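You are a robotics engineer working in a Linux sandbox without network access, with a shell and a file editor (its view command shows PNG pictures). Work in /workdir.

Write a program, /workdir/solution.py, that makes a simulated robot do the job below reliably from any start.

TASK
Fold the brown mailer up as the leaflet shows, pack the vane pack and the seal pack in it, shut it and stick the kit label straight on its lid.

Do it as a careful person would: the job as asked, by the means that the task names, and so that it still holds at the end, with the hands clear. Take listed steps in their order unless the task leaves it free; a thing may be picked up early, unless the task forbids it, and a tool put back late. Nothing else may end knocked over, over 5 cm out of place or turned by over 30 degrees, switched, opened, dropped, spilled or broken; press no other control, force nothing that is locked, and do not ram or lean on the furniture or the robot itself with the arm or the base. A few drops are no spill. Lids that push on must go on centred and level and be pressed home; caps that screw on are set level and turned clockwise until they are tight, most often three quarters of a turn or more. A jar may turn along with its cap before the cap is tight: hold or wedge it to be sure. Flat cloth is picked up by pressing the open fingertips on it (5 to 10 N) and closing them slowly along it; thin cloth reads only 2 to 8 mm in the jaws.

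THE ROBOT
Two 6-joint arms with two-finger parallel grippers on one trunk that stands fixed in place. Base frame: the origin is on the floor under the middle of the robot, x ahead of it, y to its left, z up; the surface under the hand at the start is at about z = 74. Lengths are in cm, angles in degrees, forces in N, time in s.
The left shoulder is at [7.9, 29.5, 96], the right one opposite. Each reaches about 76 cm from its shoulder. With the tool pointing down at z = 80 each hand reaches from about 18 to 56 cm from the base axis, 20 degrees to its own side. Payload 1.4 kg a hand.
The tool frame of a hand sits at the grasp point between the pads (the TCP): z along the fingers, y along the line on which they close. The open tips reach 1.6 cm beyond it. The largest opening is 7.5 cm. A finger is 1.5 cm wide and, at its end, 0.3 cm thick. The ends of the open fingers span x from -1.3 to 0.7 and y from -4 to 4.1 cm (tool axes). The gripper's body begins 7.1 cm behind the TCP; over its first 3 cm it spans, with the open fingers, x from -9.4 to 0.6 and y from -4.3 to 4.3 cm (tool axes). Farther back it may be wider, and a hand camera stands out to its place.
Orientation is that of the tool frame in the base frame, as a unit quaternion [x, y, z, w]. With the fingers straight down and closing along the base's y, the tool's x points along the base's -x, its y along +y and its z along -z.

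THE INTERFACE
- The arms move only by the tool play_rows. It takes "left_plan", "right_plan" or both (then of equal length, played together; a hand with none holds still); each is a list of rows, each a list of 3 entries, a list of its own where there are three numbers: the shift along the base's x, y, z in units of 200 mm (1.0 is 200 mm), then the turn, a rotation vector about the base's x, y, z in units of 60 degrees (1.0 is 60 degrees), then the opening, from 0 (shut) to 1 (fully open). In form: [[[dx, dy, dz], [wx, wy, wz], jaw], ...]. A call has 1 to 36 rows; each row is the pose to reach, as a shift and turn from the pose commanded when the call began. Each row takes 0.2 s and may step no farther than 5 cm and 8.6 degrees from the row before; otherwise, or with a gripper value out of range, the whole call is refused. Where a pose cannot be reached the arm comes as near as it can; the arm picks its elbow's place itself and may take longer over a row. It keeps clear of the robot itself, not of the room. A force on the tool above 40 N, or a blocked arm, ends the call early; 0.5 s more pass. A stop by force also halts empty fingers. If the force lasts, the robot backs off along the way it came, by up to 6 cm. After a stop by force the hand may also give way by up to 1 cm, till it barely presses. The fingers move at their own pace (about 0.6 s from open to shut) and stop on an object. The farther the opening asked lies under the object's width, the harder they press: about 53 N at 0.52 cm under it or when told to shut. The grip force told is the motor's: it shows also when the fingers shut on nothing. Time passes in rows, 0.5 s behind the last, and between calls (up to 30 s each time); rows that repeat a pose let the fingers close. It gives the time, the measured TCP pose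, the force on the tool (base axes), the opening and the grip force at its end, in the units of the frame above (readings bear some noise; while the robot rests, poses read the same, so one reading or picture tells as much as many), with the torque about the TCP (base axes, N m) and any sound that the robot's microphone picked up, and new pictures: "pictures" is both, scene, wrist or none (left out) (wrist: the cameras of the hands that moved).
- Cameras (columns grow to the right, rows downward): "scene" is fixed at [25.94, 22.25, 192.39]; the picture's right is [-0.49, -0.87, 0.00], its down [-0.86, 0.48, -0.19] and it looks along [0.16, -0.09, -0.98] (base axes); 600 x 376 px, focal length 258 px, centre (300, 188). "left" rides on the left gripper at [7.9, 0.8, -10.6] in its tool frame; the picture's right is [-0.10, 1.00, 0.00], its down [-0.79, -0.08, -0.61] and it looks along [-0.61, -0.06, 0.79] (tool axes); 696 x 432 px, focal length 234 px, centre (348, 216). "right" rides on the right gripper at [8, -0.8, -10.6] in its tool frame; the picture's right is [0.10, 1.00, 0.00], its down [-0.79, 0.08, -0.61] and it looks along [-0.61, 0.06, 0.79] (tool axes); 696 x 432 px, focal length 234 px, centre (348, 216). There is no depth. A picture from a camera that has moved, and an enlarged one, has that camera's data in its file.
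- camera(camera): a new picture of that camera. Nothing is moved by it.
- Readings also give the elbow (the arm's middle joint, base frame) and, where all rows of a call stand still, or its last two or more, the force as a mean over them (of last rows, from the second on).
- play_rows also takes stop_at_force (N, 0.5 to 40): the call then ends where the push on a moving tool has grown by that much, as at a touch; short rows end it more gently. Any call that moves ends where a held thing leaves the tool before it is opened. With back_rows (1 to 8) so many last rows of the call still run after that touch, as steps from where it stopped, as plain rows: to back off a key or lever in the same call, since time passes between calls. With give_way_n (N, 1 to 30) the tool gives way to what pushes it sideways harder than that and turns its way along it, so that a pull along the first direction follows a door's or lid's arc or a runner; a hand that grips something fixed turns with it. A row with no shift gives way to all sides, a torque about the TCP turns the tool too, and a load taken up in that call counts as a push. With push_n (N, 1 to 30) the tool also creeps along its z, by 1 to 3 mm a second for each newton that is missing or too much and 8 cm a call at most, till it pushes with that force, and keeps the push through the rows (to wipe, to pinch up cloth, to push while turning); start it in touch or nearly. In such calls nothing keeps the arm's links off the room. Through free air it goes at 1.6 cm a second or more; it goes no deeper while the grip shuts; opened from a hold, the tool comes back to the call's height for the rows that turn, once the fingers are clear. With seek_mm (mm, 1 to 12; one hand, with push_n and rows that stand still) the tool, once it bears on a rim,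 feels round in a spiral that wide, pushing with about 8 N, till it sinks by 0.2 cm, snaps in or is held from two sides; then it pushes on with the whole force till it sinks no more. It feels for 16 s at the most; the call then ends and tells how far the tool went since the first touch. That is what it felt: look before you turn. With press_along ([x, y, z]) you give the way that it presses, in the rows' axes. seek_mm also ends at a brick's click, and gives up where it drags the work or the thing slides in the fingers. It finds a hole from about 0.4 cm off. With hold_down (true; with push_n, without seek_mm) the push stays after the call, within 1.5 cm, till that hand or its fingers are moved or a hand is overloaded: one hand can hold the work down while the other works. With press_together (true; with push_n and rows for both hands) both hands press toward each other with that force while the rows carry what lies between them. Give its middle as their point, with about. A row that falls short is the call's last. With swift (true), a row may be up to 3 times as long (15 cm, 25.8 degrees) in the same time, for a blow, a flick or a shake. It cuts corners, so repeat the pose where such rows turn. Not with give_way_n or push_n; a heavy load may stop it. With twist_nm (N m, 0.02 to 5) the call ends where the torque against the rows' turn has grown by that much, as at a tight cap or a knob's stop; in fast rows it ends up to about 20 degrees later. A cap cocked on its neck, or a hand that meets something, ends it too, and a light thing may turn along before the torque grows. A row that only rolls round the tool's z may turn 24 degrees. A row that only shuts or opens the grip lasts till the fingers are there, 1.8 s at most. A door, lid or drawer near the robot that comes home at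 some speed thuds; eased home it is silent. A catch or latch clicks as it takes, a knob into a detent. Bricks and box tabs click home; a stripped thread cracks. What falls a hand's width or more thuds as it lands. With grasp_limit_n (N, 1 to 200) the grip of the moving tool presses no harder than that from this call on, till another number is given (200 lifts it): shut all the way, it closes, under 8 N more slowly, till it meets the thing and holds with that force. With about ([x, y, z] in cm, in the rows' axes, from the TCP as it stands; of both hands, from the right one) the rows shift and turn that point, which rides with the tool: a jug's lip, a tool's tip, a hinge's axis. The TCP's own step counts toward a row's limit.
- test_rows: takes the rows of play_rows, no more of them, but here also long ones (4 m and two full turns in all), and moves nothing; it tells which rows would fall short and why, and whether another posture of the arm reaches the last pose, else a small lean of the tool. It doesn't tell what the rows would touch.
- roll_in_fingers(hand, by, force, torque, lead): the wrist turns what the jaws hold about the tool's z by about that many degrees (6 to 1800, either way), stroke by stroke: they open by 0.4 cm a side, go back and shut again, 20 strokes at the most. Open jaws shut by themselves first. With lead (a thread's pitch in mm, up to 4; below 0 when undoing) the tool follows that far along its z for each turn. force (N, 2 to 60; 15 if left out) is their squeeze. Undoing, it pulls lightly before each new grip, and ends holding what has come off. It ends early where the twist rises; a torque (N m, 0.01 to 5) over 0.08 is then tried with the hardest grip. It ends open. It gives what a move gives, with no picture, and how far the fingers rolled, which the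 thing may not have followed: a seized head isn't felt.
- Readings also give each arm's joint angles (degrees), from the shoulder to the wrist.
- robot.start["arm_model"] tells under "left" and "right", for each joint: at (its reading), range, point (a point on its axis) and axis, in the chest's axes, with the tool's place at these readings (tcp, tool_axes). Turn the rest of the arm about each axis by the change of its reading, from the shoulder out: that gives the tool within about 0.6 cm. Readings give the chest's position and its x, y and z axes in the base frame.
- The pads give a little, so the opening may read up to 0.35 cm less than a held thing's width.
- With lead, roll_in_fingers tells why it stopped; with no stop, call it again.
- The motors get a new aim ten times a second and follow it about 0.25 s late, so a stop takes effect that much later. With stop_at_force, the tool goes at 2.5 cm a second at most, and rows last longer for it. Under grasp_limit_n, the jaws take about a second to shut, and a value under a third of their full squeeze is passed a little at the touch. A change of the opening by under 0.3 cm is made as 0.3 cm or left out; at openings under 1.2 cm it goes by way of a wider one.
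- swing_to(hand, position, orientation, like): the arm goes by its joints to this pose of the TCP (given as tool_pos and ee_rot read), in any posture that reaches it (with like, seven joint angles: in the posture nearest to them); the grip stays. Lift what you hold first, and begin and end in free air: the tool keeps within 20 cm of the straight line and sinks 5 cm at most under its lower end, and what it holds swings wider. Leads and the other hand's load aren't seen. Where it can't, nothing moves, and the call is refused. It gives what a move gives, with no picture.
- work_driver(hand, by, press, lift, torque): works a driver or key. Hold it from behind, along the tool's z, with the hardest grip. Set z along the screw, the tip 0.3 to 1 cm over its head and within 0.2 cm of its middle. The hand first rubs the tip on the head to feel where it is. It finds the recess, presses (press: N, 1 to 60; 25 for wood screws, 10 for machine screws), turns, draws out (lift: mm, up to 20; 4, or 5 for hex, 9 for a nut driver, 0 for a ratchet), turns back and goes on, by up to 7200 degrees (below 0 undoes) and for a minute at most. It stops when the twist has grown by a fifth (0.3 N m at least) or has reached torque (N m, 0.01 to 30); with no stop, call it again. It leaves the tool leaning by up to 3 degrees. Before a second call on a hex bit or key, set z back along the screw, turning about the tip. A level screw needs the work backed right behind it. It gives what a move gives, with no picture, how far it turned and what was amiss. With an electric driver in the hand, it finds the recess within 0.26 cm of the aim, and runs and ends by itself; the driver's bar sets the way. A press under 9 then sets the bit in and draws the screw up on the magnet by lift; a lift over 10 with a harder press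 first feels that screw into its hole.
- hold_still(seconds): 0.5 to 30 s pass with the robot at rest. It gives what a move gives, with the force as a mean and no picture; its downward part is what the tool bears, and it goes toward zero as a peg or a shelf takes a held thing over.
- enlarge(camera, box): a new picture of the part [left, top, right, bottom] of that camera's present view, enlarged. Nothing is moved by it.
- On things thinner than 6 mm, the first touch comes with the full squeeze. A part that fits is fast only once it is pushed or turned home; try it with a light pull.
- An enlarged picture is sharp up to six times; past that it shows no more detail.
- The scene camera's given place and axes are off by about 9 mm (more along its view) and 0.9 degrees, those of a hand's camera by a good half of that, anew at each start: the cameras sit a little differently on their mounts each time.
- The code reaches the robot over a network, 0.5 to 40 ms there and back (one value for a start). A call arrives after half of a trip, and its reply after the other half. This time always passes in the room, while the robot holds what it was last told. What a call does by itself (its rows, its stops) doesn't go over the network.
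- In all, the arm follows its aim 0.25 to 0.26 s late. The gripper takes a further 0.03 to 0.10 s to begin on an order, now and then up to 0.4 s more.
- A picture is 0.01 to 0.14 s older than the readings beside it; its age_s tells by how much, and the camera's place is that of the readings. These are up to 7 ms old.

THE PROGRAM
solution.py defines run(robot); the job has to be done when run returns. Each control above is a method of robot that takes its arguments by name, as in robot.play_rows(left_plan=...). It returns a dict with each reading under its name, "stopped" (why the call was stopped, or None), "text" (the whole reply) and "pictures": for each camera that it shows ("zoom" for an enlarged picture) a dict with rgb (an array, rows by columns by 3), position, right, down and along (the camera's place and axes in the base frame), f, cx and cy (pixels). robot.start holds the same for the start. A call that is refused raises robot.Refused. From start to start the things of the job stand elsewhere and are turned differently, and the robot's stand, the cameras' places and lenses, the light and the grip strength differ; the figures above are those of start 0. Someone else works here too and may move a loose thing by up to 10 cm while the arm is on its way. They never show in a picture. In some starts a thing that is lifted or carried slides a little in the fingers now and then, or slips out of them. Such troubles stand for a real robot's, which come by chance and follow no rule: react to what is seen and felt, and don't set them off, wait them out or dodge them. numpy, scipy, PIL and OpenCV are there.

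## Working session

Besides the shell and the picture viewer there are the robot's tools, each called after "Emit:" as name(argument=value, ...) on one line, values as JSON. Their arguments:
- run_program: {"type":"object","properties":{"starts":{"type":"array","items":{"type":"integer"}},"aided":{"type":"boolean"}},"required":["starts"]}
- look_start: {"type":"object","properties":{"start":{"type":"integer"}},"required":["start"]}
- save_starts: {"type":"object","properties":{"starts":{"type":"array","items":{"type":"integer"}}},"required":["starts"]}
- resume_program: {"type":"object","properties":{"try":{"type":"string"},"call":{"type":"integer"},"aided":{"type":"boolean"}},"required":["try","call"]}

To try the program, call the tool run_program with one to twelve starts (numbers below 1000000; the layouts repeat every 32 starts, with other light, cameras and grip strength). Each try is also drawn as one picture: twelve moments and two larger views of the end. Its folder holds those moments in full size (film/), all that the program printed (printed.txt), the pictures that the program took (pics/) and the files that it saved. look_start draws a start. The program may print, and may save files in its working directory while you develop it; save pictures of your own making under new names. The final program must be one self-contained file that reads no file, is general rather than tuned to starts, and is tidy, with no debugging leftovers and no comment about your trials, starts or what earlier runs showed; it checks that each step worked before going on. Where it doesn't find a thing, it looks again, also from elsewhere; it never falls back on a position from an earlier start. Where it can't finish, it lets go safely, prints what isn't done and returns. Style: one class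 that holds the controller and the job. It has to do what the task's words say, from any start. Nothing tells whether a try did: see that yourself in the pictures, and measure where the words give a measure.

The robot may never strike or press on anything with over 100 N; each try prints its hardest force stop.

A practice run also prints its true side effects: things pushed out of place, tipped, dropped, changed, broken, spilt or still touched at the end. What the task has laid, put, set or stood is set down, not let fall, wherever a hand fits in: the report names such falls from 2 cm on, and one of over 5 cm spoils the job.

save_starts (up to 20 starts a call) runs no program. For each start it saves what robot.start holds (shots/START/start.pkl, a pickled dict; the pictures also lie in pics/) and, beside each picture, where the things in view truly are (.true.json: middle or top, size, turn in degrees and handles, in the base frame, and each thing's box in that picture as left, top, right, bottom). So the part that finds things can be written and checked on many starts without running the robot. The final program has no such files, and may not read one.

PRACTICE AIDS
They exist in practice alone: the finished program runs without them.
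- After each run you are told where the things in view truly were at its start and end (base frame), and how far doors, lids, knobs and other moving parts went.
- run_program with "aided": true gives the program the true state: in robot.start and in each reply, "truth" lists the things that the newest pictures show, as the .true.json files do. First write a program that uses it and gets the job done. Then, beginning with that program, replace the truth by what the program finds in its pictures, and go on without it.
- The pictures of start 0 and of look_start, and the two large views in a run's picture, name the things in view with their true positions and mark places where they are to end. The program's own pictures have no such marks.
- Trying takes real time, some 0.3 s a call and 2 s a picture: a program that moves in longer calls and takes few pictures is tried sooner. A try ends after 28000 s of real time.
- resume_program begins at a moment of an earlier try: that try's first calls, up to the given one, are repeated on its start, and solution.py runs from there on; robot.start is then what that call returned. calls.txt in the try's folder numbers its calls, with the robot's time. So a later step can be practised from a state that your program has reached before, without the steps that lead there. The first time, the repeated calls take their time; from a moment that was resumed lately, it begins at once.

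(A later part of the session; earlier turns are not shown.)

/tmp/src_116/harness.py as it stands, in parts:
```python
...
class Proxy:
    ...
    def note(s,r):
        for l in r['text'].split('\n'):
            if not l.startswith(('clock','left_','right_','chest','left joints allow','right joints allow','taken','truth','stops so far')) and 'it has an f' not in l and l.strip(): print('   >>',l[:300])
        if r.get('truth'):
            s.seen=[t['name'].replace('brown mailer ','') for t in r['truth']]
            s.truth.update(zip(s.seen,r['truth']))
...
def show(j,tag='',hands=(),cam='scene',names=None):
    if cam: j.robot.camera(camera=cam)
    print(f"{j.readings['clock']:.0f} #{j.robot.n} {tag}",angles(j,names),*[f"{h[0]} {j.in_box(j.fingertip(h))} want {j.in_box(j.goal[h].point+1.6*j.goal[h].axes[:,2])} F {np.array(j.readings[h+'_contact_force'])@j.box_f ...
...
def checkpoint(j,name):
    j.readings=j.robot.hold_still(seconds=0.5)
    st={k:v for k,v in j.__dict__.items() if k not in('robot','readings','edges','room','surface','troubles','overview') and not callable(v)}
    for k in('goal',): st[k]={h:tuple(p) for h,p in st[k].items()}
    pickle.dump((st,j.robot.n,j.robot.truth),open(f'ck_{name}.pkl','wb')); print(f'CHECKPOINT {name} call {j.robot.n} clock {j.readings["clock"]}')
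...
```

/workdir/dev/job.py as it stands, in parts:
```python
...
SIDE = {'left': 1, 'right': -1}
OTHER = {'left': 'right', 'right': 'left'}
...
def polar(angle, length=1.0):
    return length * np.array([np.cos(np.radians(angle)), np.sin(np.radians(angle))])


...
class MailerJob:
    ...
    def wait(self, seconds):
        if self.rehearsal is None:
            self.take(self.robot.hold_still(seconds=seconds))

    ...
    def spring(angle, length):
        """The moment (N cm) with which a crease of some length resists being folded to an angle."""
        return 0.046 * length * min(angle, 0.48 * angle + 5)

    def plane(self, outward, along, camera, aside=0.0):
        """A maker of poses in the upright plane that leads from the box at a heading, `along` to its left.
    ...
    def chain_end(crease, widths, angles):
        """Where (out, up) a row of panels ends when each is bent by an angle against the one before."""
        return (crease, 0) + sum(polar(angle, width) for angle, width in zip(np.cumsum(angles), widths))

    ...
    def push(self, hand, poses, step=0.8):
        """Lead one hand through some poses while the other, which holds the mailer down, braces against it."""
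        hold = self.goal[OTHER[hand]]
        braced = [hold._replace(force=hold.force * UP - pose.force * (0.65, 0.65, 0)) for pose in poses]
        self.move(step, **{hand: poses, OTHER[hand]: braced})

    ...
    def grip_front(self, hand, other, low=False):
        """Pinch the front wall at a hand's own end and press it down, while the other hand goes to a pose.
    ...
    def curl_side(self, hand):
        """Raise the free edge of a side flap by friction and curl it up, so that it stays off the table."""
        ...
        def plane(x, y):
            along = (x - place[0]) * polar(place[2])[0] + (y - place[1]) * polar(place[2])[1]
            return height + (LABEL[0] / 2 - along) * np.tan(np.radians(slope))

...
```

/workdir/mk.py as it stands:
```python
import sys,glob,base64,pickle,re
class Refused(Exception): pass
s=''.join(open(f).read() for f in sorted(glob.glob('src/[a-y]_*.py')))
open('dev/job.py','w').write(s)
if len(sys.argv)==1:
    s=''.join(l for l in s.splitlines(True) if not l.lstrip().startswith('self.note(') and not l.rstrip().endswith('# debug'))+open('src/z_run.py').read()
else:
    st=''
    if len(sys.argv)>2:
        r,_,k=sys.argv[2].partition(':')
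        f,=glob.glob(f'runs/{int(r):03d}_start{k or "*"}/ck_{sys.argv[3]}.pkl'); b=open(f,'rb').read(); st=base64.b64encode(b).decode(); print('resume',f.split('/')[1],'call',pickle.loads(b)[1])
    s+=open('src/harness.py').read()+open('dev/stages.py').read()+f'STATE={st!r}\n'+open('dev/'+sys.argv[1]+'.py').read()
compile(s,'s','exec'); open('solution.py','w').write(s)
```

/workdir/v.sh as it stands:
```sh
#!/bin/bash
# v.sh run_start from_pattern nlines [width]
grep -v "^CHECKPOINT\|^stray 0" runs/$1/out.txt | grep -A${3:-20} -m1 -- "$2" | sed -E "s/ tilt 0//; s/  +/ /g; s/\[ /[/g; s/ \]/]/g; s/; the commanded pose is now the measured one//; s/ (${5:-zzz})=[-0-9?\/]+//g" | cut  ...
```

```bash
cd /workdir; cat dev/stages.py; ./v.sh 118_start42 "" 120 230 "zzz" | head -120; ls runs/118_start42 runs/118_start42/pics | head -60
```

```text
def key(what): return '_'.join(w for w in what.split() if w not in('the','in','wall','pack','on','turning','putting','raising','locking','sticking','creasing','shutting'))
class Stop(BaseException): pass
def whole(j,last=None):
    """the job with a checkpoint after every look and step"""
    if not hasattr(j,'passed'): j.passed=[]; j.looks=0
    achieve,look,survey=j.achieve,j.look,j.survey
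    def ach(what,*a,**k):
        if what in j.passed: return
        print('=====',what,f"clock {j.readings['clock']:.0f}"); achieve(what,*a,**k); j.passed.append(what); checkpoint(j,key(what))
        if key(what)==last: raise Stop
    def lk():
        if j.rehearsal is not None: return
        look(); j.looks+=1; t=j.robot.truth
        for i,p in enumerate(j.__dict__.pop('pictures')): overlay(j,p,f'look{j.looks:02d}_{i}.jpg')
        b=t['brown mailer']; e=j.model['box']-(*b['centre'][:2],b['yaw']); e[2]=wrap(e[2])
        print(f"LOOK {j.looks} #{j.robot.n} box {j.model['box'].round(1)} err {e.round(1)}",*[f"{short(n)}={j.angle(n):.0f}/{t[TN[n]]['now']:.0f}" for n in TN if TN[n] in t and (abs(j.angle(n)-t[TN[n]]['now'])>4 or (j.spread.get(n,0)>1 and abs(j.angle(n))>4))])
        checkpoint(j,f'look{j.looks}')
    def sur():
        if 'survey' in j.passed: return
        survey(); j.passed.append('survey'); print('things',j.things); checkpoint(j,'survey')
    j.achieve,j.look,j.survey=ach,lk,sur
    if 'putting the vane pack aside' in j.passed and 'putting the seal pack aside' in j.passed: j.clear_packs=lambda:None
    try: j.work()
    except Stop: pass
    j.note('END')
===== locking the left side clock 682
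here [45.41 -0.34 -79.22] 1.5
695 #394 pinch front front=90 back=83 flap=14? lfe=90 lbe=82 lo=52 lt=42 li=69 rfe=-32 rbe=-21? box [45.3, 0.2] -79.0 r [5.02 -6.18 4.36] want [5. -6.15 4.4] F [0.7 -1.15 0.5] w 0.26
700 #397 squared front=90 back=90 flap=14? lfe=90 lbe=87 lw=1 lo=50 lt=42 li=69 rfe=-32 rbe=-21? box [45.2, 0.2] -79.0 l [-12.56 9.6 3.63] want [-12.5 9.5 3.5] F [0.53 -6.31 3.1] w 0.0
707 #399 raised front=90 back=90 flap=14? lfe=91 lbe=90 lw=1 lo=90 lt=42 li=68 rfe=-32 rbe=-21? box [45.3, 0.1] -80.0 l [-10.13 0.04 5.37] want [-9.95 0. 4.91] F [-9.97 -1.05 4.2] w 0.0
709 #401 open front=90 back=90 flap=14? lfe=91 lbe=87 lw=1 lo=52 lt=42 li=68 rfe=-32 rbe=-21 box [45.3, 0.1] -80.0 l [-16.03 -0.03 6.66] want [-15.9 -0. 6.7] F [-0.13 0.94 -1.] w 5.96
717 #403 rolled front=90 back=89 flap=14? lfe=91 lbe=90 lw=1 lo=89 lt=63 li=101 rfe=-32 rbe=-21 box [45.4, 0.1] -80.0 l [-8.6 -0.41 0.96] want [-8.6 -0. 1.3] F [-3.67 -2.15 1.4] w 2.7
718 #405 1.2 front=91 back=89 flap=14? lfe=90 lbe=90 lw=1 lo=90 lt=66 li=111 rfe=-32 rbe=-21 box [45.4, 0.0] -80.0 l [-9.55 -0.17 1.19] want [-9.3 -0. 1.4] F [2.04 1.65 -1.9] w 1.18
721 #407 0.95 front=91 back=88 flap=14? lfe=90 lbe=90 lw=1 lo=90 lt=64 li=116 rfe=-32 rbe=-21 box [45.4, 0.0] -80.0 tilt 1 l [-9.61 -0.23 2.24] want [-9.43 0. 2.7] F [1.2 1.5 -2.3] w 0.93
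722 #409 dragged front=90 back=88 flap=14? lfe=90 lbe=90 lw=1 lo=90 lt=72 li=108 rfe=-32 rbe=-21 box [45.4, 0.0] -80.0 l [-9.62 -0.56 0.5] want [-9.43 0. 1.2] F [-1.44 -1.15 6.] w 0.93
725 #411 0.8 front=91 back=87 flap=14? lfe=90 lbe=90 lw=1 lo=90 lt=64 li=116 rfe=-32 rbe=-21 box [45.4, 0.0] -80.0 tilt 1 l [-9.66 -0.29 2.16] want [-9.5 0. 2.7] F [0.39 0.44 -3.7] w 0.85
727 #413 dragged front=90 back=87 flap=14? lfe=90 lbe=90 lw=1 lo=90 lt=63 li=116 rfe=-32 rbe=-21 box [45.4, 0.0] -80.0 l [-9.58 -0.48 1.85] want [-9.5 0. 1.2] F [-1.47 -2.37 14.6] w 0.81
730 #415 1.05 front=91 back=87 flap=14? lfe=90 lbe=90 lw=1 lo=90 lt=64 li=114 rfe=-32 rbe=-21 box [45.4, 0.0] -80.0 tilt 1 l [-9.48 -0.22 2.37] want [-9.38 0. 2.7] F [-0.34 0.37 -1.2] w 1.04
732 #417 dragged front=90 back=87 flap=14? lfe=90 lbe=90 lw=1 lo=90 lt=70 li=110 rfe=-32 rbe=-21 box [45.4, 0.0] -80.0 l [-9.74 -0.92 0.46] want [-9.38 0. 1.2] F [-0.43 -0.63 7.4] w 1.0
735 #419 0.9 front=91 back=86 flap=14? lfe=90 lbe=90 lw=1 lo=90 lt=64 li=116 rfe=-32 rbe=-21 box [45.4, 0.0] -80.0 tilt 1 l [-9.63 -0.44 2.15] want [-9.45 0. 2.7] F [1.5 0.94 -3.5] w 0.81
736 #421 dragged front=91 back=86 flap=14? lfe=90 lbe=90 lw=1 lo=90 lt=63 li=117 rfe=-32 rbe=-21 box [45.4, 0.0] -80.0 l [-9.62 -0.59 1.85] want [-9.45 0. 1.2] F [-0.34 0.37 16.2] w 0.81
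739 #423 0.65 front=91 back=85 flap=14? lfe=90 lbe=90 lw=1 lo=90 lt=64 li=116 rfe=-32 rbe=-21 box [45.4, 0.0] -80.0 tilt 1 l [-9.64 -0.43 2.09] want [-9.57 0. 2.7] F [2.64 0.51 -2.8] w 0.89
741 #425 dragged front=90 back=85 flap=14? lfe=90 lbe=90 lw=1 lo=90 lt=64 li=116 rfe=-32 rbe=-21 box [45.4, 0.0] -80.0 l [-9.68 -0.53 1.76] want [-9.57 0. 1.2] F [-1.12 -1.62 16.5] w 0.89
749 #429 pressed front=90 back=85 flap=14? lfe=90 lbe=83 lw=1 lo=52 lt=43 li=69 rfe=-32 rbe=-21? box [45.3, 0.0] -80.0 l [-8.23 -0.01 8.24] want [-8.25 -0. 8.06] F [1.02 0.52 -0.6] w 0.0
LOOK 14 #438 box [45.5 -0.4 -79.9] err [0.1 -0.5 0.1] front=88/90 back=87/85 flap=16/14 lfe=91/90 lbe=89/83 lo=50/52 lt=48/43 li=60/69 rfe=-20/-32 rbe=-24/-21
here [45.54 -0.44 -79.92] 1.0
place [39. 0. -90.] 2.3
carry front right [3.79 3.79 3.79]
776 #443 pinch front front=88 back=85 flap=14? lfe=90 lbe=83 lw=1? lo=51 lt=43? li=69 rfe=-32 rbe=-21 box [45.3, 0.1] -79.0 r [3.05 -6.12 3.88] want [3. -6.27 3.8] F [0.98 -0.78 1.1] w 0.22
LOOK 15 #452 box [39.2 0. -90.] err [0.2 -0.5 0.] front=86/87 back=87/85 flap=16/14 lfe=91/90 lbe=89/83 lo=51/51 lt=47/43 li=61/69 rfe=-30/-32 rbe=-23/-21
805 #459 pinch front front=89 back=84 flap=14? lfe=90 lbe=83 lw=1 lo=51 lt=43 li=68 rfe=-32 rbe=-21? box [39.4, 0.5] -90.0 r [4.93 -5.9 4.62] want [5. -6.15 4.4] F [0.9 -0.4 0.2] w 0.26
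810 #462 squared front=90 back=90 flap=14? lfe=90 lbe=87 lw=1 lo=51 lt=43 li=68 rfe=-32 rbe=-21? box [39.3, 0.5] -89.0 l [-12.61 9.52 3.64] want [-12.5 9.5 3.5] F [1.2 -3.4 0.7] w 0.0
816 #464 raised front=90 back=90 flap=14? lfe=91 lbe=90 lw=1 lo=90 lt=43 li=68 rfe=-32 rbe=-21? box [39.4, 0.5] -90.0 l [-10.01 -0.32 5.11] want [-9.95 -0. 4.91] F [-10.6 -0.2 2.9] w 0.0
819 #466 open front=90 back=90 flap=14? lfe=91 lbe=87 lw=1 lo=52 lt=43 li=68 rfe=-32 rbe=-21? box [39.4, 0.5] -90.0 l [-16. -0.09 6.7] want [-15.9 -0. 6.7] F [0.4 -1.8 1.9] w 5.99
827 #468 rolled front=90 back=89 flap=14? lfe=91 lbe=90 lw=1 lo=90 lt=63 li=101 rfe=-31 rbe=-21? box [39.4, 0.3] -90.0 l [-8.55 -0.17 1.16] want [-8.6 -0. 1.3] F [-0.8 0.5 2.] w 2.63
828 #470 1.2 front=90 back=89 flap=14? lfe=90 lbe=90 lw=1 lo=90 lt=67 li=111 rfe=-31 rbe=-21? box [39.4, 0.3] -90.0 l [-9.47 0.05 1.27] want [-9.3 0. 1.4] F [0.7 1.3 -2.1] w 1.18
830 #472 0.95 front=91 back=88 flap=14? lfe=90 lbe=90 lw=1 lo=90 lt=65 li=115 rfe=-31 rbe=-21? box [39.4, 0.3] -90.0 tilt 2 l [-9.55 -0.14 2.38] want [-9.42 0. 2.7] F [1. 1.2 -2.9] w 0.93
832 #474 dragged front=90 back=88 flap=14? lfe=90 lbe=90 lw=1 lo=90 lt=73 li=107 rfe=-31 rbe=-21? box [39.4, 0.3] -90.0 l [-9.52 -0.39 1.08] want [-9.42 0. 1.2] F [0.1 0.3 8.8] w 0.93
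835 #476 0.8 front=90 back=88 flap=14? lfe=90 lbe=90 lw=1 lo=90 lt=67 li=113 rfe=-31 rbe=-21? box [39.4, 0.3] -90.0 l [-9.52 -0.17 2.59] want [-9.5 0. 2.7] F [0.3 1.5 -0.2] w 0.85
837 #478 dragged front=90 back=88 flap=14? lfe=90 lbe=90 lw=1 lo=90 lt=67 li=113 rfe=-31 rbe=-21? box [39.4, 0.3] -90.0 l [-9.51 -0.3 2.33] want [-9.5 0. 1.2] F [-2.3 -3.9 19.7] w 0.85
840 #480 1.05 front=91 back=87 flap=14? lfe=90 lbe=90 lw=1 lo=90 lt=64 li=114 rfe=-31 rbe=-21? box [39.4, 0.3] -90.0 tilt 2 l [-9.48 -0.19 2.5] want [-9.37 -0. 2.7] F [0. 0.7 -2.5] w 1.04
842 #482 dragged front=90 back=87 flap=14? lfe=90 lbe=90 lw=1 lo=90 lt=71 li=109 rfe=-31 rbe=-21? box [39.4, 0.3] -90.0 l [-9.56 -1.14 0.45] want [-9.37 -0. 1.2] F [0.1 -0.1 8.2] w 1.0
845 #484 0.9 front=91 back=86 flap=14? lfe=90 lbe=90 lw=1 lo=90 lt=64 li=116 rfe=-31 rbe=-21? box [39.4, 0.3] -90.0 tilt 2 l [-9.58 -0.43 2.3] want [-9.45 0. 2.7] F [0.8 0.4 -3.2] w 0.93
846 #486 dragged front=90 back=86 flap=14? lfe=90 lbe=90 lw=1 lo=90 lt=72 li=108 rfe=-31 rbe=-21? box [39.4, 0.3] -90.0 l [-9.59 -0.75 0.52] want [-9.45 0. 1.2] F [0.8 0.2 6.2] w 0.93
849 #488 0.65 front=91 back=85 flap=14? lfe=90 lbe=90 lw=1 lo=90 lt=64 li=116 rfe=-31 rbe=-21? box [39.5, 0.3] -90.0 tilt 2 l [-9.56 -0.19 2.38] want [-9.57 -0. 2.7] F [0.8 1.1 0.1] w 0.85
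851 #490 dragged front=90 back=85 flap=14? lfe=90 lbe=90 lw=1 lo=90 lt=63 li=117 rfe=-31 rbe=-21? box [39.5, 0.3] -90.0 l [-9.56 -0.28 2.03] want [-9.57 -0. 1.2] F [-1.5 -2.9 16.9] w 0.85
858 #494 pressed front=90 back=86 flap=14? lfe=90 lbe=84 lw=1 lo=52 lt=43 li=69 rfe=-31 rbe=-21? box [39.5, 0.3] -90.0 l [-8.09 -0.21 8.32] want [-8.25 0. 8.06] F [0.8 0.4 -3.1] w 0.0
LOOK 16 #503 box [39.6 -0.2 -90.8] err [0.2 -0.5 -0.8] front=89/90 back=88/86 flap=16/14 lfe=91/90 lbe=89/84 lo=51/52 lt=49/43 li=60/69 rfe=-31/-31 rbe=-23/-21
here [39.64 -0.19 -90.8] 1.4
884 #510 pinch front front=90 back=85 flap=14? lfe=90 lbe=83 lw=1 lo=51 lt=43 li=69 rfe=-31 rbe=-21? box [39.5, 0.3] -90.0 r [5.01 -6.18 4.38] want [5. -6.15 4.4] F [0.12 -1.5 0.] w 0.26
889 #513 squared front=90 back=90 flap=14? lfe=90 lbe=87 lw=1 lo=51 lt=43 li=69 rfe=-31 rbe=-21? box [39.5, 0.3] -90.0 l [-12.59 9.43 3.51] want [-12.5 9.5 3.5] F [0.76 -4.09 1.4] w 0.0
896 #515 raised front=90 back=90 flap=14? lfe=91 lbe=90 lw=1 lo=90 lt=43 li=68 rfe=-31 rbe=-21? box [39.6, 0.2] -91.0 l [-10.01 -0.19 5.13] want [-9.95 0. 4.91] F [-8.9 -0.22 3.1] w 0.0
898 #517 open front=90 back=90 flap=14? lfe=91 lbe=87 lw=1 lo=52 lt=43 li=68 rfe=-31 rbe=-21? box [39.6, 0.2] -91.0 l [-15.94 -0.02 6.71] want [-15.9 -0. 6.7] F [0.78 1.31 -2.3] w 5.99
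905 #519 rolled front=90 back=89 flap=14? lfe=91 lbe=90 lw=1 lo=90 lt=64 li=102 rfe=-31 rbe=-21? box [39.6, 0.2] -91.0 l [-8.75 -0.27 1.11] want [-8.6 0. 1.3] F [1.08 1.42 1.2] w 2.41
907 #521 1.2 front=91 back=89 flap=14? lfe=90 lbe=90 lw=1 lo=90 lt=68 li=111 rfe=-31 rbe=-21? box [39.6, 0.2] -91.0 tilt 1 l [-9.56 -0.12 1.24] want [-9.3 -0. 1.4] F [0.67 2.41 -1.4] w 1.07
910 #523 0.95 front=91 back=88 flap=14? lfe=90 lbe=90 lw=1 lo=90 lt=66 li=114 rfe=-31 rbe=-21? box [39.6, 0.2] -91.0 tilt 1 l [-9.56 -0.38 2.24] want [-9.42 -0. 2.7] F [0.88 1.71 -2.2] w 0.93
912 #525 dragged front=90 back=88 flap=14? lfe=90 lbe=90 lw=1 lo=90 lt=73 li=107 rfe=-31 rbe=-21? box [39.6, 0.2] -91.0 l [-9.67 -0.46 0.89] want [-9.42 -0. 1.2] F [0.19 0.8 7.9] w 0.93
914 #527 0.8 front=91 back=87 flap=14? lfe=90 lbe=90 lw=1 lo=90 lt=64 li=116 rfe=-31 rbe=-21? box [39.6, 0.2] -91.0 tilt 1 l [-9.6 -0.28 2.36] want [-9.5 0. 2.7] F [2.18 1.63 -3.2] w 0.89
916 #529 dragged front=90 back=87 flap=14? lfe=90 lbe=90 lw=1 lo=90 lt=68 li=112 rfe=-31 rbe=-21? box [39.6, 0.2] -91.0 l [-9.55 -0.39 1.98] want [-9.5 0. 1.2] F [-1.46 -3.02 15.8] w 0.89
919 #531 1.05 front=91 back=87 flap=14? lfe=90 lbe=90 lw=1 lo=90 lt=65 li=114 rfe=-31 rbe=-21? box [39.6, 0.2] -91.0 tilt 1 l [-9.53 -0.38 2.34] want [-9.37 -0. 2.7] F [1. 0.11 -2.] w 1.04
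921 #533 dragged front=90 back=87 flap=14? lfe=90 lbe=90 lw=1 lo=90 lt=70 li=110 rfe=-31 rbe=-21? box [39.6, 0.2] -91.0 l [-9.74 -1.23 0.45] want [-9.37 -0. 1.2] F [0.01 -0.9 8.6] w 1.04
923 #535 0.9 front=91 back=86 flap=14? lfe=90 lbe=90 lw=1 lo=90 lt=65 li=115 rfe=-31 rbe=-21? box [39.6, 0.2] -91.0 tilt 1 l [-9.6 -0.56 2.14] want [-9.45 -0. 2.7] F [0.28 1.1 -3.5] w 0.85
925 #537 dragged front=91 back=86 flap=14? lfe=90 lbe=90 lw=1 lo=90 lt=64 li=116 rfe=-31 rbe=-21? box [39.6, 0.2] -91.0 tilt 1 l [-9.62 -0.67 1.87] want [-9.45 -0. 1.2] F [-0.39 -1.01 15.] w 0.81
928 #539 0.65 front=91 back=85 flap=14? lfe=90 lbe=90 lw=1 lo=90 lt=64 li=116 rfe=-31 rbe=-21? box [39.6, 0.2] -91.0 tilt 1 l [-9.65 -0.29 2.32] want [-9.57 0. 2.7] F [0.48 1.31 -0.3] w 0.89
930 #541 dragged front=90 back=85 flap=14? lfe=90 lbe=90 lw=1 lo=90 lt=64 li=116 rfe=-31 rbe=-21? box [39.6, 0.2] -91.0 l [-9.63 -0.36 1.97] want [-9.57 0. 1.2] F [-2.25 -3.83 16.3] w 0.89
938 #545 pressed front=90 back=86 flap=14? lfe=90 lbe=84 lw=1 lo=52 lt=43 li=69 rfe=-31 rbe=-21? box [39.6, 0.2] -91.0 l [-8.14 -0.2 8.34] want [-8.25 0. 8.06] F [0.09 0.4 -1.2] w 0.0
LOOK 17 #554 box [39.8 -0.3 -91.4] err [0.2 -0.5 -0.4] front=89/90 back=88/86 flap=17/14 lfe=91/90 lbe=89/84 lo=51/52 lt=49/43 li=60/69 rfe=-31/-31 rbe=-23/-21
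here [39.79 -0.3 -91.4] 1.2
964 #561 pinch front front=90 back=85 flap=14? lfe=90 lbe=83 lw=1 lo=51 lt=43 li=69 rfe=-31 rbe=-21? box [39.8, 0.2] -91.0 r [4.99 -6. 4.33] want [5. -6.15 4.4] F [0.73 -1.08 0.2] w 0.26
970 #564 squared front=90 back=90 flap=14? lfe=90 lbe=87 lw=1 lo=51 lt=43 li=68 rfe=-31 rbe=-21? box [39.8, 0.2] -91.0 l [-12.6 9.46 3.63] want [-12.5 9.5 3.5] F [1.5 -4.06 1.6] w 0.0
976 #566 raised front=90 back=90 flap=14? lfe=91 lbe=90 lw=1 lo=90 lt=43 li=68 rfe=-31 rbe=-21? box [39.8, 0.1] -91.0 l [-10.02 -0.23 5.16] want [-9.95 0. 4.91] F [-7.63 1.21 3.3] w 0.0
978 #568 open front=90 back=90 flap=14? lfe=91 lbe=87 lw=1 lo=52 lt=43 li=68 rfe=-31 rbe=-21? box [39.8, 0.1] -91.0 l [-15.97 -0.12 6.73] want [-15.9 -0. 6.7] F [0.45 1.91 -5.6] w 5.96
986 #570 rolled front=90 back=89 flap=14? lfe=90 lbe=90 lw=1 lo=90 lt=63 li=101 rfe=-31 rbe=-21? box [39.9, 0.0] -92.0 l [-8.56 -0.24 1.12] want [-8.6 0. 1.3] F [-0.32 0.89 1.5] w 2.63
988 #572 1.2 front=90 back=89 flap=14? lfe=90 lbe=90 lw=1 lo=90 lt=67 li=110 rfe=-31 rbe=-21? box [39.9, 0.0] -92.0 l [-9.46 -0.03 1.3] want [-9.3 0. 1.4] F [0.48 0.91 -0.2] w 1.26
990 #574 0.95 front=91 back=88 flap=14? lfe=90 lbe=90 lw=1 lo=90 lt=64 li=115 rfe=-31 rbe=-21? box [39.8, 0.0] -92.0 tilt 1 l [-9.51 -0.23 2.43] want [-9.42 -0. 2.7] F [0.96 1.82 -3.2] w 0.93
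992 #576 dragged front=90 back=88 flap=14? lfe=90 lbe=90 lw=1 lo=90 lt=74 li=106 rfe=-31 rbe=-21? box [39.9, 0.0] -92.0 l [-9.58 -0.26 1.27] want [-9.42 -0. 1.2] F [-0.56 -1.51 11.7] w 0.93
995 #578 0.8 front=91 back=87 flap=14? lfe=90 lbe=90 lw=1 lo=90 lt=71 li=109 rfe=-31 rbe=-21? box [39.9, 0.0] -92.0 tilt 1 l [-9.54 -0.07 2.63] want [-9.5 -0. 2.7] F [2.06 1.65 -0.9] w 0.93
997 #580 dragged front=90 back=87 flap=14? lfe=90 lbe=90 lw=1 lo=90 lt=75 li=105 rfe=-31 rbe=-21? box [39.9, 0.0] -92.0 l [-9.47 -0.21 1.56] want [-9.5 -0. 1.2] F [-0.18 -0.9 11.9] w 0.93
1000 #582 1.05 front=91 back=87 flap=14? lfe=90 lbe=90 lw=1 lo=90 lt=72 li=107 rfe=-31 rbe=-21? box [39.9, 0.0] -92.0 tilt 1 l [-9.52 -0.11 2.64] want [-9.37 0. 2.7] F [0.3 0.11 -1.1] w 1.04
1001 #584 dragged front=90 back=87 flap=14? lfe=90 lbe=90 lw=1 lo=90 lt=71 li=109 rfe=-31 rbe=-21? box [39.8, 0.0] -92.0 l [-9.65 -1.23 0.45] want [-9.37 0. 1.2] F [0.87 1.32 10.5] w 1.0
1005 #586 0.9 front=91 back=86 flap=14? lfe=90 lbe=90 lw=1 lo=90 lt=66 li=114 rfe=-31 rbe=-21? box [39.9, 0.0] -92.0 tilt 1 l [-9.58 -0.65 2.1] want [-9.45 0. 2.7] F [1.29 0.43 -3.7] w 0.93
1006 #588 dragged front=90 back=86 flap=14? lfe=90 lbe=90 lw=1 lo=90 lt=70 li=110 rfe=-31 rbe=-21? box [39.9, 0.0] -92.0 l [-9.55 -0.73 1.39] want [-9.45 0. 1.2] F [-0.47 -1.31 12.6] w 0.93
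1009 #590 0.65 front=91 back=85 flap=14? lfe=90 lbe=90 lw=1 lo=90 lt=63 li=117 rfe=-31 rbe=-21? box [39.9, 0.0] -92.0 tilt 1 l [-9.59 -0.45 2.23] want [-9.57 -0. 2.7] F [2.34 2.36 0.3] w 0.85
1011 #592 dragged front=90 back=85 flap=14? lfe=90 lbe=90 lw=1 lo=90 lt=63 li=117 rfe=-31 rbe=-21? box [39.9, 0.0] -92.0 l [-9.55 -0.6 1.88] want [-9.57 -0. 1.2] F [-1.37 -1.33 18.1] w 0.85
1018 #596 pressed front=90 back=85 flap=14? lfe=90 lbe=83 lw=1 lo=52 lt=43 li=69 rfe=-31 rbe=-21? box [39.9, 0.0] -92.0 l [-8.13 -0.18 8.43] want [-8.25 -0. 8.06] F [1.78 0.64 -2.3] w 0.0
LOOK 18 #605 box [40. -0.5 -91.9] err [0.1 -0.5 0.1] front=89/90 back=87/85 flap=17/14 lfe=91/90 lbe=89/83 lo=51/52 lt=49/43 li=60/69 rfe=-31/-31 rbe=-23/-21
here [40.05 -0.49 -91.91] 0.9
place [39. 0. -90.] 2.3
carry front left [3.75 3.75 3.75]
1046 #610 pinch front front=89 back=85 flap=14? lfe=90 lbe=83 lw=1 lo=52 lt=43 li=69 rfe=-31 rbe=-21? box [39.9, 0.0] -92.0 l [-3.11 -6.17 3.83] want [-3. -6.21 3.8] F [0.29 0.31 0.5] w 0.22
LOOK 19 #619 box [39.2 0.2 -90.1] err [0.3 -0.5 -0.1] front=89/89 back=87/85 flap=16/14 lfe=91/90 lbe=89/83 lo=51/51 lt=47/43 li=62/69 rfe=-31/-31 rbe=-23/-21
1074 #626 pinch front front=90 back=84 flap=14? lfe=90 lbe=83 lw=1 lo=51 lt=43 li=68 rfe=-31 rbe=-21? box [39.2, 0.7] -89.0 r [4.89 -6.03 4.45] want [5. -6.15 4.4] F [1.1 -1.3 -0.2] w 0.26
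1079 #629 squared front=90 back=90 flap=14? lfe=90 lbe=87 lw=1 lo=50 lt=43 li=68 rfe=-31 rbe=-21? box [39.2, 0.7] -89.0 l [-12.63 9.48 3.5] want [-12.5 9.5 3.5] F [1.1 -3.6 1.6] w 0.0
1086 #631 raised front=90 back=90 flap=14? lfe=91 lbe=90 lw=1 lo=90 lt=43 li=68 rfe=-31 rbe=-22? box [39.2, 0.7] -90.0 l [-10.03 -0.36 5.14] want [-9.95 0. 4.91] F [-7.9 0.59 4.] w 0.0
1088 #633 open front=90 back=90 flap=14? lfe=91 lbe=87 lw=1 lo=52 lt=43 li=68 rfe=-31 rbe=-22? box [39.2, 0.7] -90.0 l [-16. -0.1 6.77] want [-15.9 0. 6.7] F [0.4 1. -1.7] w 5.99
1096 #635 rolled front=90 back=89 flap=14? lfe=91 lbe=90 lw=1 lo=90 lt=64 li=102 rfe=-31 rbe=-22? box [39.2, 0.5] -90.0 l [-8.65 -0.21 1.22] want [-8.6 -0. 1.3] F [-1.5 -0.4 -0.1] w 2.44
1097 #637 1.2 front=90 back=89 flap=14? lfe=90 lbe=90 lw=1 lo=90 lt=68 li=110 rfe=-31 rbe=-22? box [39.2, 0.5] -90.0 l [-9.53 -0.11 1.24] want [-9.3 -0. 1.4] F [1.5 1.1 -2.2] w 1.11
1100 #639 0.95 front=91 back=88 flap=14? lfe=90 lbe=90 lw=1 lo=90 lt=66 li=114 rfe=-31 rbe=-22? box [39.2, 0.5] -90.0 tilt 1 l [-9.55 -0.2 2.38] want [-9.43 -0. 2.7] F [1. 2.4 -2.3] w 0.93
1101 #641 dragged front=90 back=88 flap=14? lfe=90 lbe=90 lw=1 lo=90 lt=71 li=109 rfe=-31 rbe=-22? box [39.2, 0.5] -90.0 l [-9.57 -0.77 0.48] want [-9.43 -0. 1.2] F [-0.3 1.1 5.8] w 0.93
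1104 #643 0.8 front=91 back=88 flap=14? lfe=90 lbe=90 lw=1 lo=90 lt=64 li=116 rfe=-31 rbe=-22? box [39.2, 0.5] -90.0 tilt 1 l [-9.57 -0.34 2.29] want [-9.5 -0. 2.7] F [0.5 1.5 -3.2] w 0.89
1106 #645 dragged front=90 back=88 flap=14? lfe=90 lbe=90 lw=1 lo=90 lt=63 li=116 rfe=-31 rbe=-22? box [39.2, 0.5] -90.0 l [-9.57 -0.44 1.99] want [-9.5 -0. 1.2] F [-1.2 -2.2 17.8] w 0.89
1109 #647 1.05 front=91 back=86 flap=14? lfe=90 lbe=90 lw=1 lo=90 lt=67 li=111 rfe=-31 rbe=-22? box [39.2, 0.5] -90.0 tilt 1 l [-9.37 -0.41 2.52] want [-9.37 -0. 2.7] F [0.4 2.2 1.5] w 1.07
1111 #649 dragged front=90 back=86 flap=14? lfe=90 lbe=90 lw=1 lo=90 lt=69 li=110 rfe=-31 rbe=-22? box [39.2, 0.5] -90.0 l [-9.51 -1.34 0.43] want [-9.37 -0. 1.2] F [0. -1.4 8.1] w 1.07
1114 #651 0.9 front=91 back=85 flap=14? lfe=90 lbe=90 lw=1 lo=90 lt=64 li=115 rfe=-31 rbe=-22? box [39.3, 0.5] -91.0 tilt 1 l [-9.53 -0.6 2.22] want [-9.45 -0. 2.7] F [1.7 1. -3.5] w 0.93
1116 #653 dragged front=90 back=85 flap=14? lfe=90 lbe=90 lw=1 lo=90 lt=73 li=107 rfe=-31 rbe=-22? box [39.3, 0.5] -91.0 l [-9.54 -0.66 0.81] want [-9.45 -0. 1.2] F [-0.5 0.1 8.9] w 0.93
1119 #655 0.65 front=91 back=85 flap=14? lfe=90 lbe=90 lw=1 lo=90 lt=64 li=116 rfe=-31 rbe=-22? box [39.3, 0.5] -90.0 tilt 1 l [-9.58 -0.6 2.22] want [-9.57 -0. 2.7] F [1.3 1.9 0.4] w 0.85
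1121 #657 dragged front=90 back=85 flap=14? lfe=90 lbe=90 lw=1 lo=90 lt=64 li=116 rfe=-31 rbe=-22? box [39.3, 0.5] -90.0 l [-9.61 -0.68 1.91] want [-9.57 -0. 1.2] F [0.1 -2.6 17.5] w 0.85
1128 #661 pressed front=90 back=85 flap=14? lfe=90 lbe=83 lw=1 lo=52 lt=43 li=69 rfe=-31 rbe=-22? box [39.3, 0.5] -90.0 l [-8.1 -0.02 8.32] want [-8.25 0. 8.06] F [0.49 4.9 -3.3] w 0.0
LOOK 20 #670 box [39.5 0. -90.6] err [0.2 -0.5 -0.6] front=89/90 back=87/85 flap=16/14 lfe=91/90 lbe=89/83 lo=51/52 lt=49/43 li=60/69 rfe=-31/-31 rbe=-23/-22
here [39.47 0.04 -90.65] 1.5
1154 #677 pinch front front=90 back=84 flap=14? lfe=90 lbe=83 lw=1 lo=52 lt=43 li=69 rfe=-31 rbe=-22? box [39.4, 0.6] -90.0 r [4.94 -6.12 4.51] want [5. -6.15 4.4] F [0.91 -1.09 1.] w 0.26
1160 #680 squared front=90 back=91 flap=14? lfe=90 lbe=87 lw=1 lo=51 lt=43 li=69 rfe=-31 rbe=-22? box [39.4, 0.6] -90.0 l [-12.62 9.49 3.52] want [-12.5 9.5 3.5] F [2.97 -6.37 0.9] w 0.0
1166 #682 raised front=90 back=90 flap=14? lfe=92 lbe=90 lw=1 lo=90 lt=43 li=68 rfe=-31 rbe=-22? box [39.5, 0.5] -91.0 l [-10.01 -0.11 5.17] want [-9.95 -0. 4.91] F [-7.41 0.62 2.4] w 0.0
1168 #684 open front=90 back=90 flap=14? lfe=92 lbe=87 lw=1 lo=52 lt=43 li=68 rfe=-31 rbe=-22? box [39.5, 0.5] -91.0 l [-15.94 -0.09 6.62] want [-15.9 0. 6.7] F [0.79 0.71 -1.3] w 5.99
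1176 #686 rolled front=90 back=89 flap=14? lfe=92 lbe=90 lw=1 lo=90 lt=63 li=101 rfe=-31 rbe=-22? box [39.5, 0.4] -91.0 l [-8.6 -0.24 1.19] want [-8.6 -0. 1.3] F [2.25 4.73 0.5] w 2.63
1177 #688 1.2 front=91 back=89 flap=14? lfe=90 lbe=90 lw=1 lo=90 lt=67 li=110 rfe=-31 rbe=-22? box [39.5, 0.4] -91.0 tilt 1 l [-9.45 -0.15 1.25] want [-9.3 0. 1.4] F [1.18 1.51 0.4] w 1.22
1180 #690 0.95 front=91 back=88 flap=14? lfe=90 lbe=90 lw=1 lo=90 lt=64 li=115 rfe=-31 rbe=-22? box [39.5, 0.4] -91.0 tilt 1 l [-9.57 -0.3 2.34] want [-9.42 0. 2.7] F [-0.52 1.79 -2.3] w 0.96
1181 #692 dragged front=90 back=88 flap=14? lfe=90 lbe=90 lw=1 lo=90 lt=70 li=110 rfe=-31 rbe=-22? box [39.5, 0.4] -91.0 l [-9.68 -1.27 0.44] want [-9.42 0. 1.2] F [0.8 -0.09 10.5] w 0.96
1184 #694 0.8 front=91 back=88 flap=14? lfe=90 lbe=90 lw=1 lo=90 lt=66 li=114 rfe=-31 rbe=-22? box [39.5, 0.4] -91.0 tilt 1 l [-9.64 -0.57 2.18] want [-9.5 0. 2.7] F [1.58 1.42 -3.1] w 0.93
1186 #696 dragged front=90 back=87 flap=14? lfe=90 lbe=90 lw=1 lo=90 lt=72 li=108 rfe=-31 rbe=-22? box [39.5, 0.4] -91.0 l [-9.62 -0.62 1.42] want [-9.5 0. 1.2] F [-1.86 -3.12 12.8] w 0.93
1188 #698 1.05 front=91 back=87 flap=14? lfe=90 lbe=90 lw=1 lo=90 lt=64 li=114 rfe=-31 rbe=-22? box [39.5, 0.4] -91.0 tilt 1 l [-9.56 -0.42 2.37] want [-9.37 -0. 2.7] F [0.58 1.81 -0.8] w 1.07
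1190 #700 dragged front=90 back=87 flap=14? lfe=90 lbe=90 lw=1 lo=90 lt=70 li=110 rfe=-31 rbe=-22? box [39.5, 0.4] -91.0 l [-9.67 -1.3 0.46] want [-9.37 -0. 1.2] F [-0.7 -0.01 8.3] w 1.04
1194 #702 0.9 front=91 back=86 flap=14? lfe=90 lbe=90 lw=1 lo=90 lt=65 li=115 rfe=-31 rbe=-22? box [39.5, 0.4] -91.0 tilt 1 l [-9.59 -0.49 2.29] want [-9.45 -0. 2.7] F [0.41 -0.5 -2.6] w 0.93
1195 #704 dragged front=90 back=86 flap=14? lfe=90 lbe=90 lw=1 lo=90 lt=73 li=108 rfe=-31 rbe=-22? box [39.5, 0.4] -91.0 l [-9.59 -0.53 1.32] want [-9.45 -0. 1.2] F [-0.18 -1.7 11.9] w 0.93
1198 #706 0.65 front=91 back=85 flap=14? lfe=90 lbe=90 lw=1 lo=90 lt=64 li=116 rfe=-31 rbe=-22? box [39.5, 0.4] -91.0 tilt 1 l [-9.66 -0.41 2.15] want [-9.57 -0. 2.7] F [1.67 2.62 -3.6] w 0.85
runs/118_start42:
calls.txt
ck_look14.pkl
ck_look15.pkl
ck_look16.pkl
ck_look17.pkl
ck_look18.pkl
ck_look19.pkl
ck_look20.pkl
ck_look21.pkl
film
film.png
look14_0.jpg
look14_1.jpg
look14_2.jpg
look15_0.jpg
look15_1.jpg
look15_2.jpg
look16_0.jpg
look16_1.jpg
look16_2.jpg
look17_0.jpg
look17_1.jpg
look17_2.jpg
look18_0.jpg
look18_1.jpg
look18_2.jpg
look19_0.jpg
look19_1.jpg
look19_2.jpg
look20_0.jpg
look20_1.jpg
look20_2.jpg
look21_0.jpg
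look21_1.jpg
look21_2.jpg
out.txt
pics
printed.txt
solution.py

runs/118_start42/pics:
438_scene.json
438_scene.png
439_zoom.json
439_zoom.png
446_scene.json
446_scene.png
450_left.json
450_left.png
452_left.json
452_left.png
454_left.json
454_left.png
456_left.json
456_left.png
458_left.json
458_left.png
460_left.json
460_left.png
```

```bash
cd /workdir; ./v.sh 117_start42 "locking the left" 22 175 "flap|rfe|rbe|lw|lfe" | cut -c1-150; echo; ./v.sh 117_start5 "locking the left" 20 175 "flap|rfe|rbe|lw|lfe"| cut -c1-150
```

```text
===== locking the left side clock 585
here [45.15 -0.17 -78.49] 3.3
596 #331 pinch front front=90 back=76 lbe=82 box [45.0, 0.3] -78.0 r [4.96 -6.16 4.42] want [5. -6.15 4.4] F [0.54 -1.34 -0.3] w 0.26
604 #336 caught front=90 back=76 lbe=82 box [45.0, 0.3] -78.0 l [-23.39 -0.1 0.07] want [-23.6 0. 0.23] F [-6.96 -0.11 1.3] w 0.0
608 #338 47 front=90 back=76 lbe=82 lo=14 lt=15 li=14 box [45.1, 0.2] -79.0 l [-21.43 0.19 6.21] want [-21.3 -0. 6.66] F [-2.66 1.97 0.5] w 0.0
615 #342 curled front=90 back=76 lbe=82 lo=2 lt=42 box [45.1, 0.2] -79.0 l [-23.21 0.13 2.08] want [-23.17 0. 2.05] F [0.34 1.67 3.3] w 0.0
621 #344 lifted front=90 back=76 lbe=82 lo=52 lt=73 li=6 box [45.1, 0.2] -79.0 l [-12.32 0.26 7.8] want [-12.47 0. 7.69] F [-2.15 1.46 -0.6] w 0.0
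623 #346 lowered front=90 back=76 lbe=82 lo=23 lt=42 li=1 box [45.1, 0.2] -79.0 l [-17.59 -0.13 3.51] want [-17.64 0. 3.66] F [-0.13 -2.12 2.7] w 0.0
626 #347 raised front=90 back=76 lbe=94 lo=91 lt=41 li=1 box [45.1, 0.2] -79.0 l [-10.06 0.02 5.11] want [-9.95 -0. 4.91] F [-7.31 -2.8 2.9] w 0.0
 >> stopped in row 31 (left hand): the held thing left the tool
635 #350 rolled front=90 back=80 lbe=92 lo=90 lt=48 li=108 box [45.3, 0.1] -80.0 l [-8.29 0.5 2.97] want [-8.6 -0. 1.3] F [-3.54 -1.83 10.5] w 2.66
636 #352 1.2 front=90 back=80 lbe=90 lo=90 lt=53 li=117 box [45.3, 0.1] -80.0 l [-9. 0.62 2.97] want [-9.3 -0. 1.4] F [-6.04 -4.59 9.2] w 1.52
 >> stopped in row 8 (left hand): the held thing left the tool
640 #355 0.95 front=91 back=82 lbe=90 lo=90 lt=60 li=119 box [45.3, 0.1] -79.0 tilt 1 l [-9.29 0.39 2.6] want [-9.42 -0. 2.7] F [-0.35 1.3 -1.8] w 0.9
641 #357 dragged front=90 back=83 lbe=90 lo=90 lt=68 li=112 box [45.2, 0.1] -79.0 l [-9.36 0. 0.87] want [-9.42 -0. 1.2] F [-0.62 0.94 7.3] w 0.93
644 #359 0.8 front=91 back=83 lbe=90 lo=90 lt=64 li=116 box [45.2, 0.1] -79.0 tilt 1 l [-9.4 -0.2 2.22] want [-9.5 -0. 2.7] F [0.79 0.86 -3.8] w 0.85
646 #361 dragged front=90 back=83 lbe=90 lo=90 lt=63 li=116 box [45.2, 0.1] -79.0 l [-9.41 -0.27 1.89] want [-9.5 -0. 1.2] F [-3.87 -2.99 13.4] w 0.85
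649 #363 1.05 front=91 back=83 lbe=90 lo=90 lt=65 li=114 box [45.2, 0.1] -79.0 tilt 1 l [-9.37 -0.5 2.27] want [-9.37 -0. 2.7] F [-2.28 -1.17 -2.9] w 
651 #365 dragged front=90 back=83 lbe=90 lo=90 lt=68 li=111 box [45.2, 0.1] -79.0 l [-9.46 -1.05 0.44] want [-9.37 -0. 1.2] F [0.04 0.71 7.4] w 1.04
654 #367 0.9 front=91 back=83 lbe=90 lo=90 lt=64 li=115 box [45.2, 0.1] -79.0 tilt 1 l [-9.51 -0.73 2.05] want [-9.45 -0. 2.7] F [0.86 0.23 -3.7] w 0.
656 #369 dragged front=90 back=83 lbe=90 lo=90 lt=70 li=110 box [45.2, 0.1] -79.0 l [-9.48 -0.88 0.95] want [-9.45 -0. 1.2] F [-1.36 -0.64 8.8] w 0.93
658 #371 0.65 front=91 back=83 lbe=90 lo=90 lt=64 li=116 box [45.3, 0.1] -79.0 tilt 1 l [-9.44 -0.44 2.25] want [-9.57 -0. 2.7] F [1.61 1.41 -2.9] w 0
660 #373 dragged front=90 back=83 lbe=90 lo=90 lt=64 li=116 box [45.3, 0.1] -79.0 l [-9.43 -0.56 1.88] want [-9.57 -0. 1.2] F [-0.85 -1.66 15.2] w 0.8

===== locking the left side clock 649
here [41.4 -3.62 -89.41] 4.3
659 #369 pinch front front=90 back=85 lbe=87 box [41.7, -3.6] -90.0 r [5.12 -6.13 4.34] want [5. -6.15 4.4] F [-0.2 0.1 1.5] w 0.24
667 #374 caught front=90 back=85 lbe=87 box [41.7, -3.6] -90.0 l [-23.21 -0.36 0.07] want [-23.6 -0. 0.23] F [-3.37 2.73 2.7] w 0.0
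670 #376 47 front=90 back=85 lbe=87 lo=15 lt=13 li=12 box [41.7, -3.6] -90.0 l [-21.52 -0.15 6.01] want [-21.3 -0. 6.66] F [-3.95 -4.56 -0.3] w 0.0
678 #380 curled front=90 back=85 lbe=87 lo=2 lt=42 box [41.7, -3.6] -90.0 l [-23.26 -0.39 1.93] want [-23.17 0. 2.05] F [0.59 -1.11 1.8] w 0.0
684 #382 lifted front=90 back=85 lbe=87 lo=45 lt=76 li=6 box [41.7, -3.6] -90.0 l [-12.74 -0.01 7.58] want [-12.47 -0. 7.69] F [-1.68 1.52 -0.4] w 0.0
686 #384 lowered front=90 back=85 lbe=87 lo=20 lt=42 li=1 box [41.7, -3.6] -90.0 l [-17.85 -0.18 3.69] want [-17.64 -0. 3.66] F [0.28 -2.3 2.] w 0.0
689 #385 raised front=90 back=85 lbe=90 lo=90 lt=41 box [41.7, -3.6] -90.0 l [-9.93 -0.53 4.94] want [-9.95 -0. 4.91] F [-5.73 -2.74 -1.4] w 0.0
 >> stopped in row 31 (left hand): the held thing left the tool
697 #388 rolled front=90 back=86 lbe=90 lo=90 lt=94 li=68 box [41.9, -3.7] -91.0 l [-8.39 0.11 1.71] want [-8.6 0. 1.3] F [-3.81 -0.76 7.1] w 2.57
 >> stopped in row 3 (left hand): the held thing left the tool
700 #391 1.2 front=90 back=85 lbe=90 lo=90 lt=69 li=109 box [42.0, -3.7] -91.0 l [-9.25 0.31 1.87] want [-9.3 -0. 1.4] F [2.84 4.07 -0.9] w 1.21
 >> stopped in row 10 (left hand): the held thing left the tool
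705 #394 0.95 front=90 back=85 lbe=90 lo=90 lt=69 li=110 box [42.0, -3.7] -90.0 l [-9.48 -0.06 2.45] want [-9.42 0. 2.7] F [0.01 1.3 0.] w 0.99
 >> heard: click, click
 >> stopped in row 6 (left hand): the held thing left the tool
708 #397 dragged front=90 back=88 lbe=90 lo=90 lt=80 li=100 box [42.0, -3.7] -90.0 l [-9.48 -0.5 0.4] want [-9.42 0. 1.2] F [2.02 2.08 9.6] w 0.95
715 #401 pressed front=90 back=88 lbe=90 lo=90 lt=83 li=96 box [42.0, -3.7] -90.0 l [-8.1 -0.54 8.03] want [-8.25 0. 8.06] F [0.31 0.7 -1.6] w 0.0
LOOK 16 #410 box [41.8 -3.6 -89.9] err [-0.1 -0.1 0.1] front=89/90 back=88/88 lbe=86/90 lo=89/90 lt=89/83 li=90/96
===== turning in the right ears clock 730
```

```bash
cd /workdir; cat > dev/x25.py <<'E'
NM=['left outer','left top','left inner','back']
def experiment(j):
    hand='left'
    j.note=lambda t,*h,**k: j.rehearsal is None and show(j,t,h,cam='left',names=NM)
    at = j.plane(90 + 90 * SIDE[hand], 0, SIDE[hand], 12)
    j.grip_front(OTHER[hand], at((24.5, 4), -5))
    j.curl_side(hand)
    at = j.plane(90 + 90 * SIDE[hand], 0, SIDE[hand], 25)
    def bent(angle,share=1.0):
        outer=np.interp(angle,(42,80,135),(2,10,4))*share
        force=polar(angle+90,share*j.spring(angle,11.7)/4.2*np.interp(angle,(42,80),(0,1)))
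        return at(j.chain_end(9.8,(6.67,4.2),(outer,angle-outer))+polar(angle-90,0.15),np.interp(angle,(80,135),(55,35)),force)
    for a in (40,60,80,100,120,135):
        j.push(hand,[bent(a-10),bent(a)] if a>40 else [bent(a)],0.8); j.note(f'over {a}',hand)
    j.wait(5); j.note('held',hand)
    j.push(hand,[bent(a,(a-60)/90) for a in (120,105,90,75,60)]+[at((21,2.3),55)],1.5); j.note('released',hand)
    checkpoint(j,'over')
    def lifted(angle, share=1.0):
        bend = 66 + 0.2 * angle
        return at(j.chain_end(9.8, (6.67, 2.5), (angle, bend)), 55, polar(angle + bend + 70, share * j.spring(angle, 12.5) / 6.5))
    for a in (3,10,20,30,40,50):
        j.push(hand,[lifted(a)],0.8); j.note(f'lift {a}',hand)
    j.push(hand, [lifted(angle, 0) for angle in (40, 28, 15)], 1.5); j.note('lowered',hand)
E
python mk.py x25 117:42 look12; grep -n "CHECKPOINT look12\|CHECKPOINT left_ears" runs/117_start42/out.txt
```

```text
resume 117_start42 call 324
92:CHECKPOINT look12 call 324 clock 584.1
93:CHECKPOINT left_ears call 325 clock 585.1
```

Emit:
resume_program(try="117_start42", call=324, aided=true)

```text
start 42: the program ran to its end; ended at 638 s after 51 calls; force stops 0; side effects: sk box front is still touched; sk box left inner is still touched; picture: runs/119_start42/film.png
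truly, at the start (base frame, cm): brown mailer middle [46.4, -2.4, 74.1], turned 102.0 degrees; vane pack middle [33.3, 27.0, 74.9], turned 134.0 degrees; brown mailer inside top [46.0, -2.5, 74.3], turned 102.0 degrees; seal pack middle [59.0, 37.4, 74.8], turned -146.0 degrees; kit label middle [51.3, -32.4, 81.5], turned -91.0 degrees; brown mailer right back ear middle [34.7, 7.5, 74.1], turned to 0.0 degrees (shut 90.0, open 0.0); brown mailer right lid wing middle [25.7, 4.4, 74.1], turned to 0.0 degrees (shut 90.0, open 0.0); brown mailer right inner wall middle [42.0, 17.3, 74.1], turned to 0.0 degrees (shut 90.0, open 0.0); brown mailer right wall top middle [42.8, 13.9, 74.1], turned to 0.0 degrees (shut 90.0, open 0.0); brown mailer right outer wall middle [43.6, 10.4, 74.1], turned to 0.0 degrees (shut 90.0, open 0.0); label feeder middle [54.6, -32.4, 77.7], turned -91.0 degrees; brown mailer back wall middle [37.2, -4.5, 74.1], turned to -0.0 degrees (shut 90.0, open 0.0); brown mailer lid middle [28.2, -6.5, 74.1], turned to -0.0 degrees (shut 90.0, open 0.0); brown mailer right front ear middle [52.8, 11.5, 74.1], turned to -0.0 degrees (shut 90.0, open 0.0); brown mailer tuck flap middle [19.5, -8.4, 74.1], turned to -0.0 degrees (shut 90.0, open 0.0); brown mailer left inner wall middle [50.8, -22.2, 74.1], turned to 0.0 degrees (shut 90.0, open 0.0)
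truly, at the end (base frame, cm): brown mailer middle [45.0, 0.2, 74.2], turned -79.0 degrees; vane pack middle [40.0, 54.3, 74.9], turned -179.0 degrees; brown mailer inside top [45.4, 0.3, 74.3], turned -79.0 degrees; seal pack middle [28.2, 54.7, 74.8], turned -180.0 degrees; kit label middle [51.3, -32.4, 81.5], turned -91.0 degrees; brown mailer left inner wall middle [41.9, 16.1, 78.1], turned to 1.6 degrees (shut 90.0, open 0.0); brown mailer left wall top middle [41.9, 16.2, 74.6], turned to 90.5 degrees (shut 90.0, open 0.0); brown mailer right front ear middle [39.9, -12.9, 77.3], turned to -31.6 degrees (shut 90.0, open 0.0); brown mailer front wall middle [39.0, -1.0, 77.4], turned to 90.2 degrees (shut 90.0, open 0.0); brown mailer left outer wall middle [42.5, 13.1, 74.2], turned to 0.7 degrees (shut 90.0, open 0.0); brown mailer left front ear middle [39.8, 9.1, 77.3], turned to 85.0 degrees (shut 90.0, open 0.0); brown mailer left back ear middle [47.3, 10.7, 77.8], turned to 82.5 degrees (shut 90.0, open 0.0); brown mailer right outer wall middle [47.6, -12.6, 74.2], turned to 0.2 degrees (shut 90.0, open 0.0); brown mailer right wall top middle [48.3, -16.1, 74.2], turned to 0.1 degrees (shut 90.0, open 0.0); brown mailer left lid wing middle [51.8, 12.9, 86.4], turned to 0.1 degrees (shut 90.0, open 0.0); brown mailer back wall middle [51.8, 1.6, 77.3], turned to 76.5 degrees (shut 90.0, open 0.0)
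truly, parts that move: brown mailer right back ear turns from 90 (shut) to 0 (open) degrees: 0 at the start, -46.3 to 0.1 on the way, -21.4 at the end; brown mailer right lid wing turns from 90 (shut) to 0 (open) degrees: 0 at the start, 0 to 0.1 on the way, 0.1 at the end; brown mailer right inner wall turns from 90 (shut) to 0 (open) degrees: 0 at the start, 0 to 0 on the way, -0 at the end; brown mailer right wall top turns from 90 (shut) to 0 (open) degrees: 0 at the start, 0 to 0.3 on the way, 0.1 at the end; brown mailer right outer wall turns from 90 (shut) to 0 (open) degrees: 0 at the start, 0 to 0.7 on the way, 0.2 at the end; brown mailer back wall turns from 90 (shut) to 0 (open) degrees: -0 at the start, -0 to 151.4 on the way, 76.5 at the end; brown mailer lid turns from 90 (shut) to 0 (open) degrees: -0 at the start, -10.4 to 7.2 on the way, 0.3 at the end; brown mailer right front ear turns from 90 (shut) to 0 (open) degrees: -0 at the start, -58.9 to 0.1 on the way, -31.6 at the end
```

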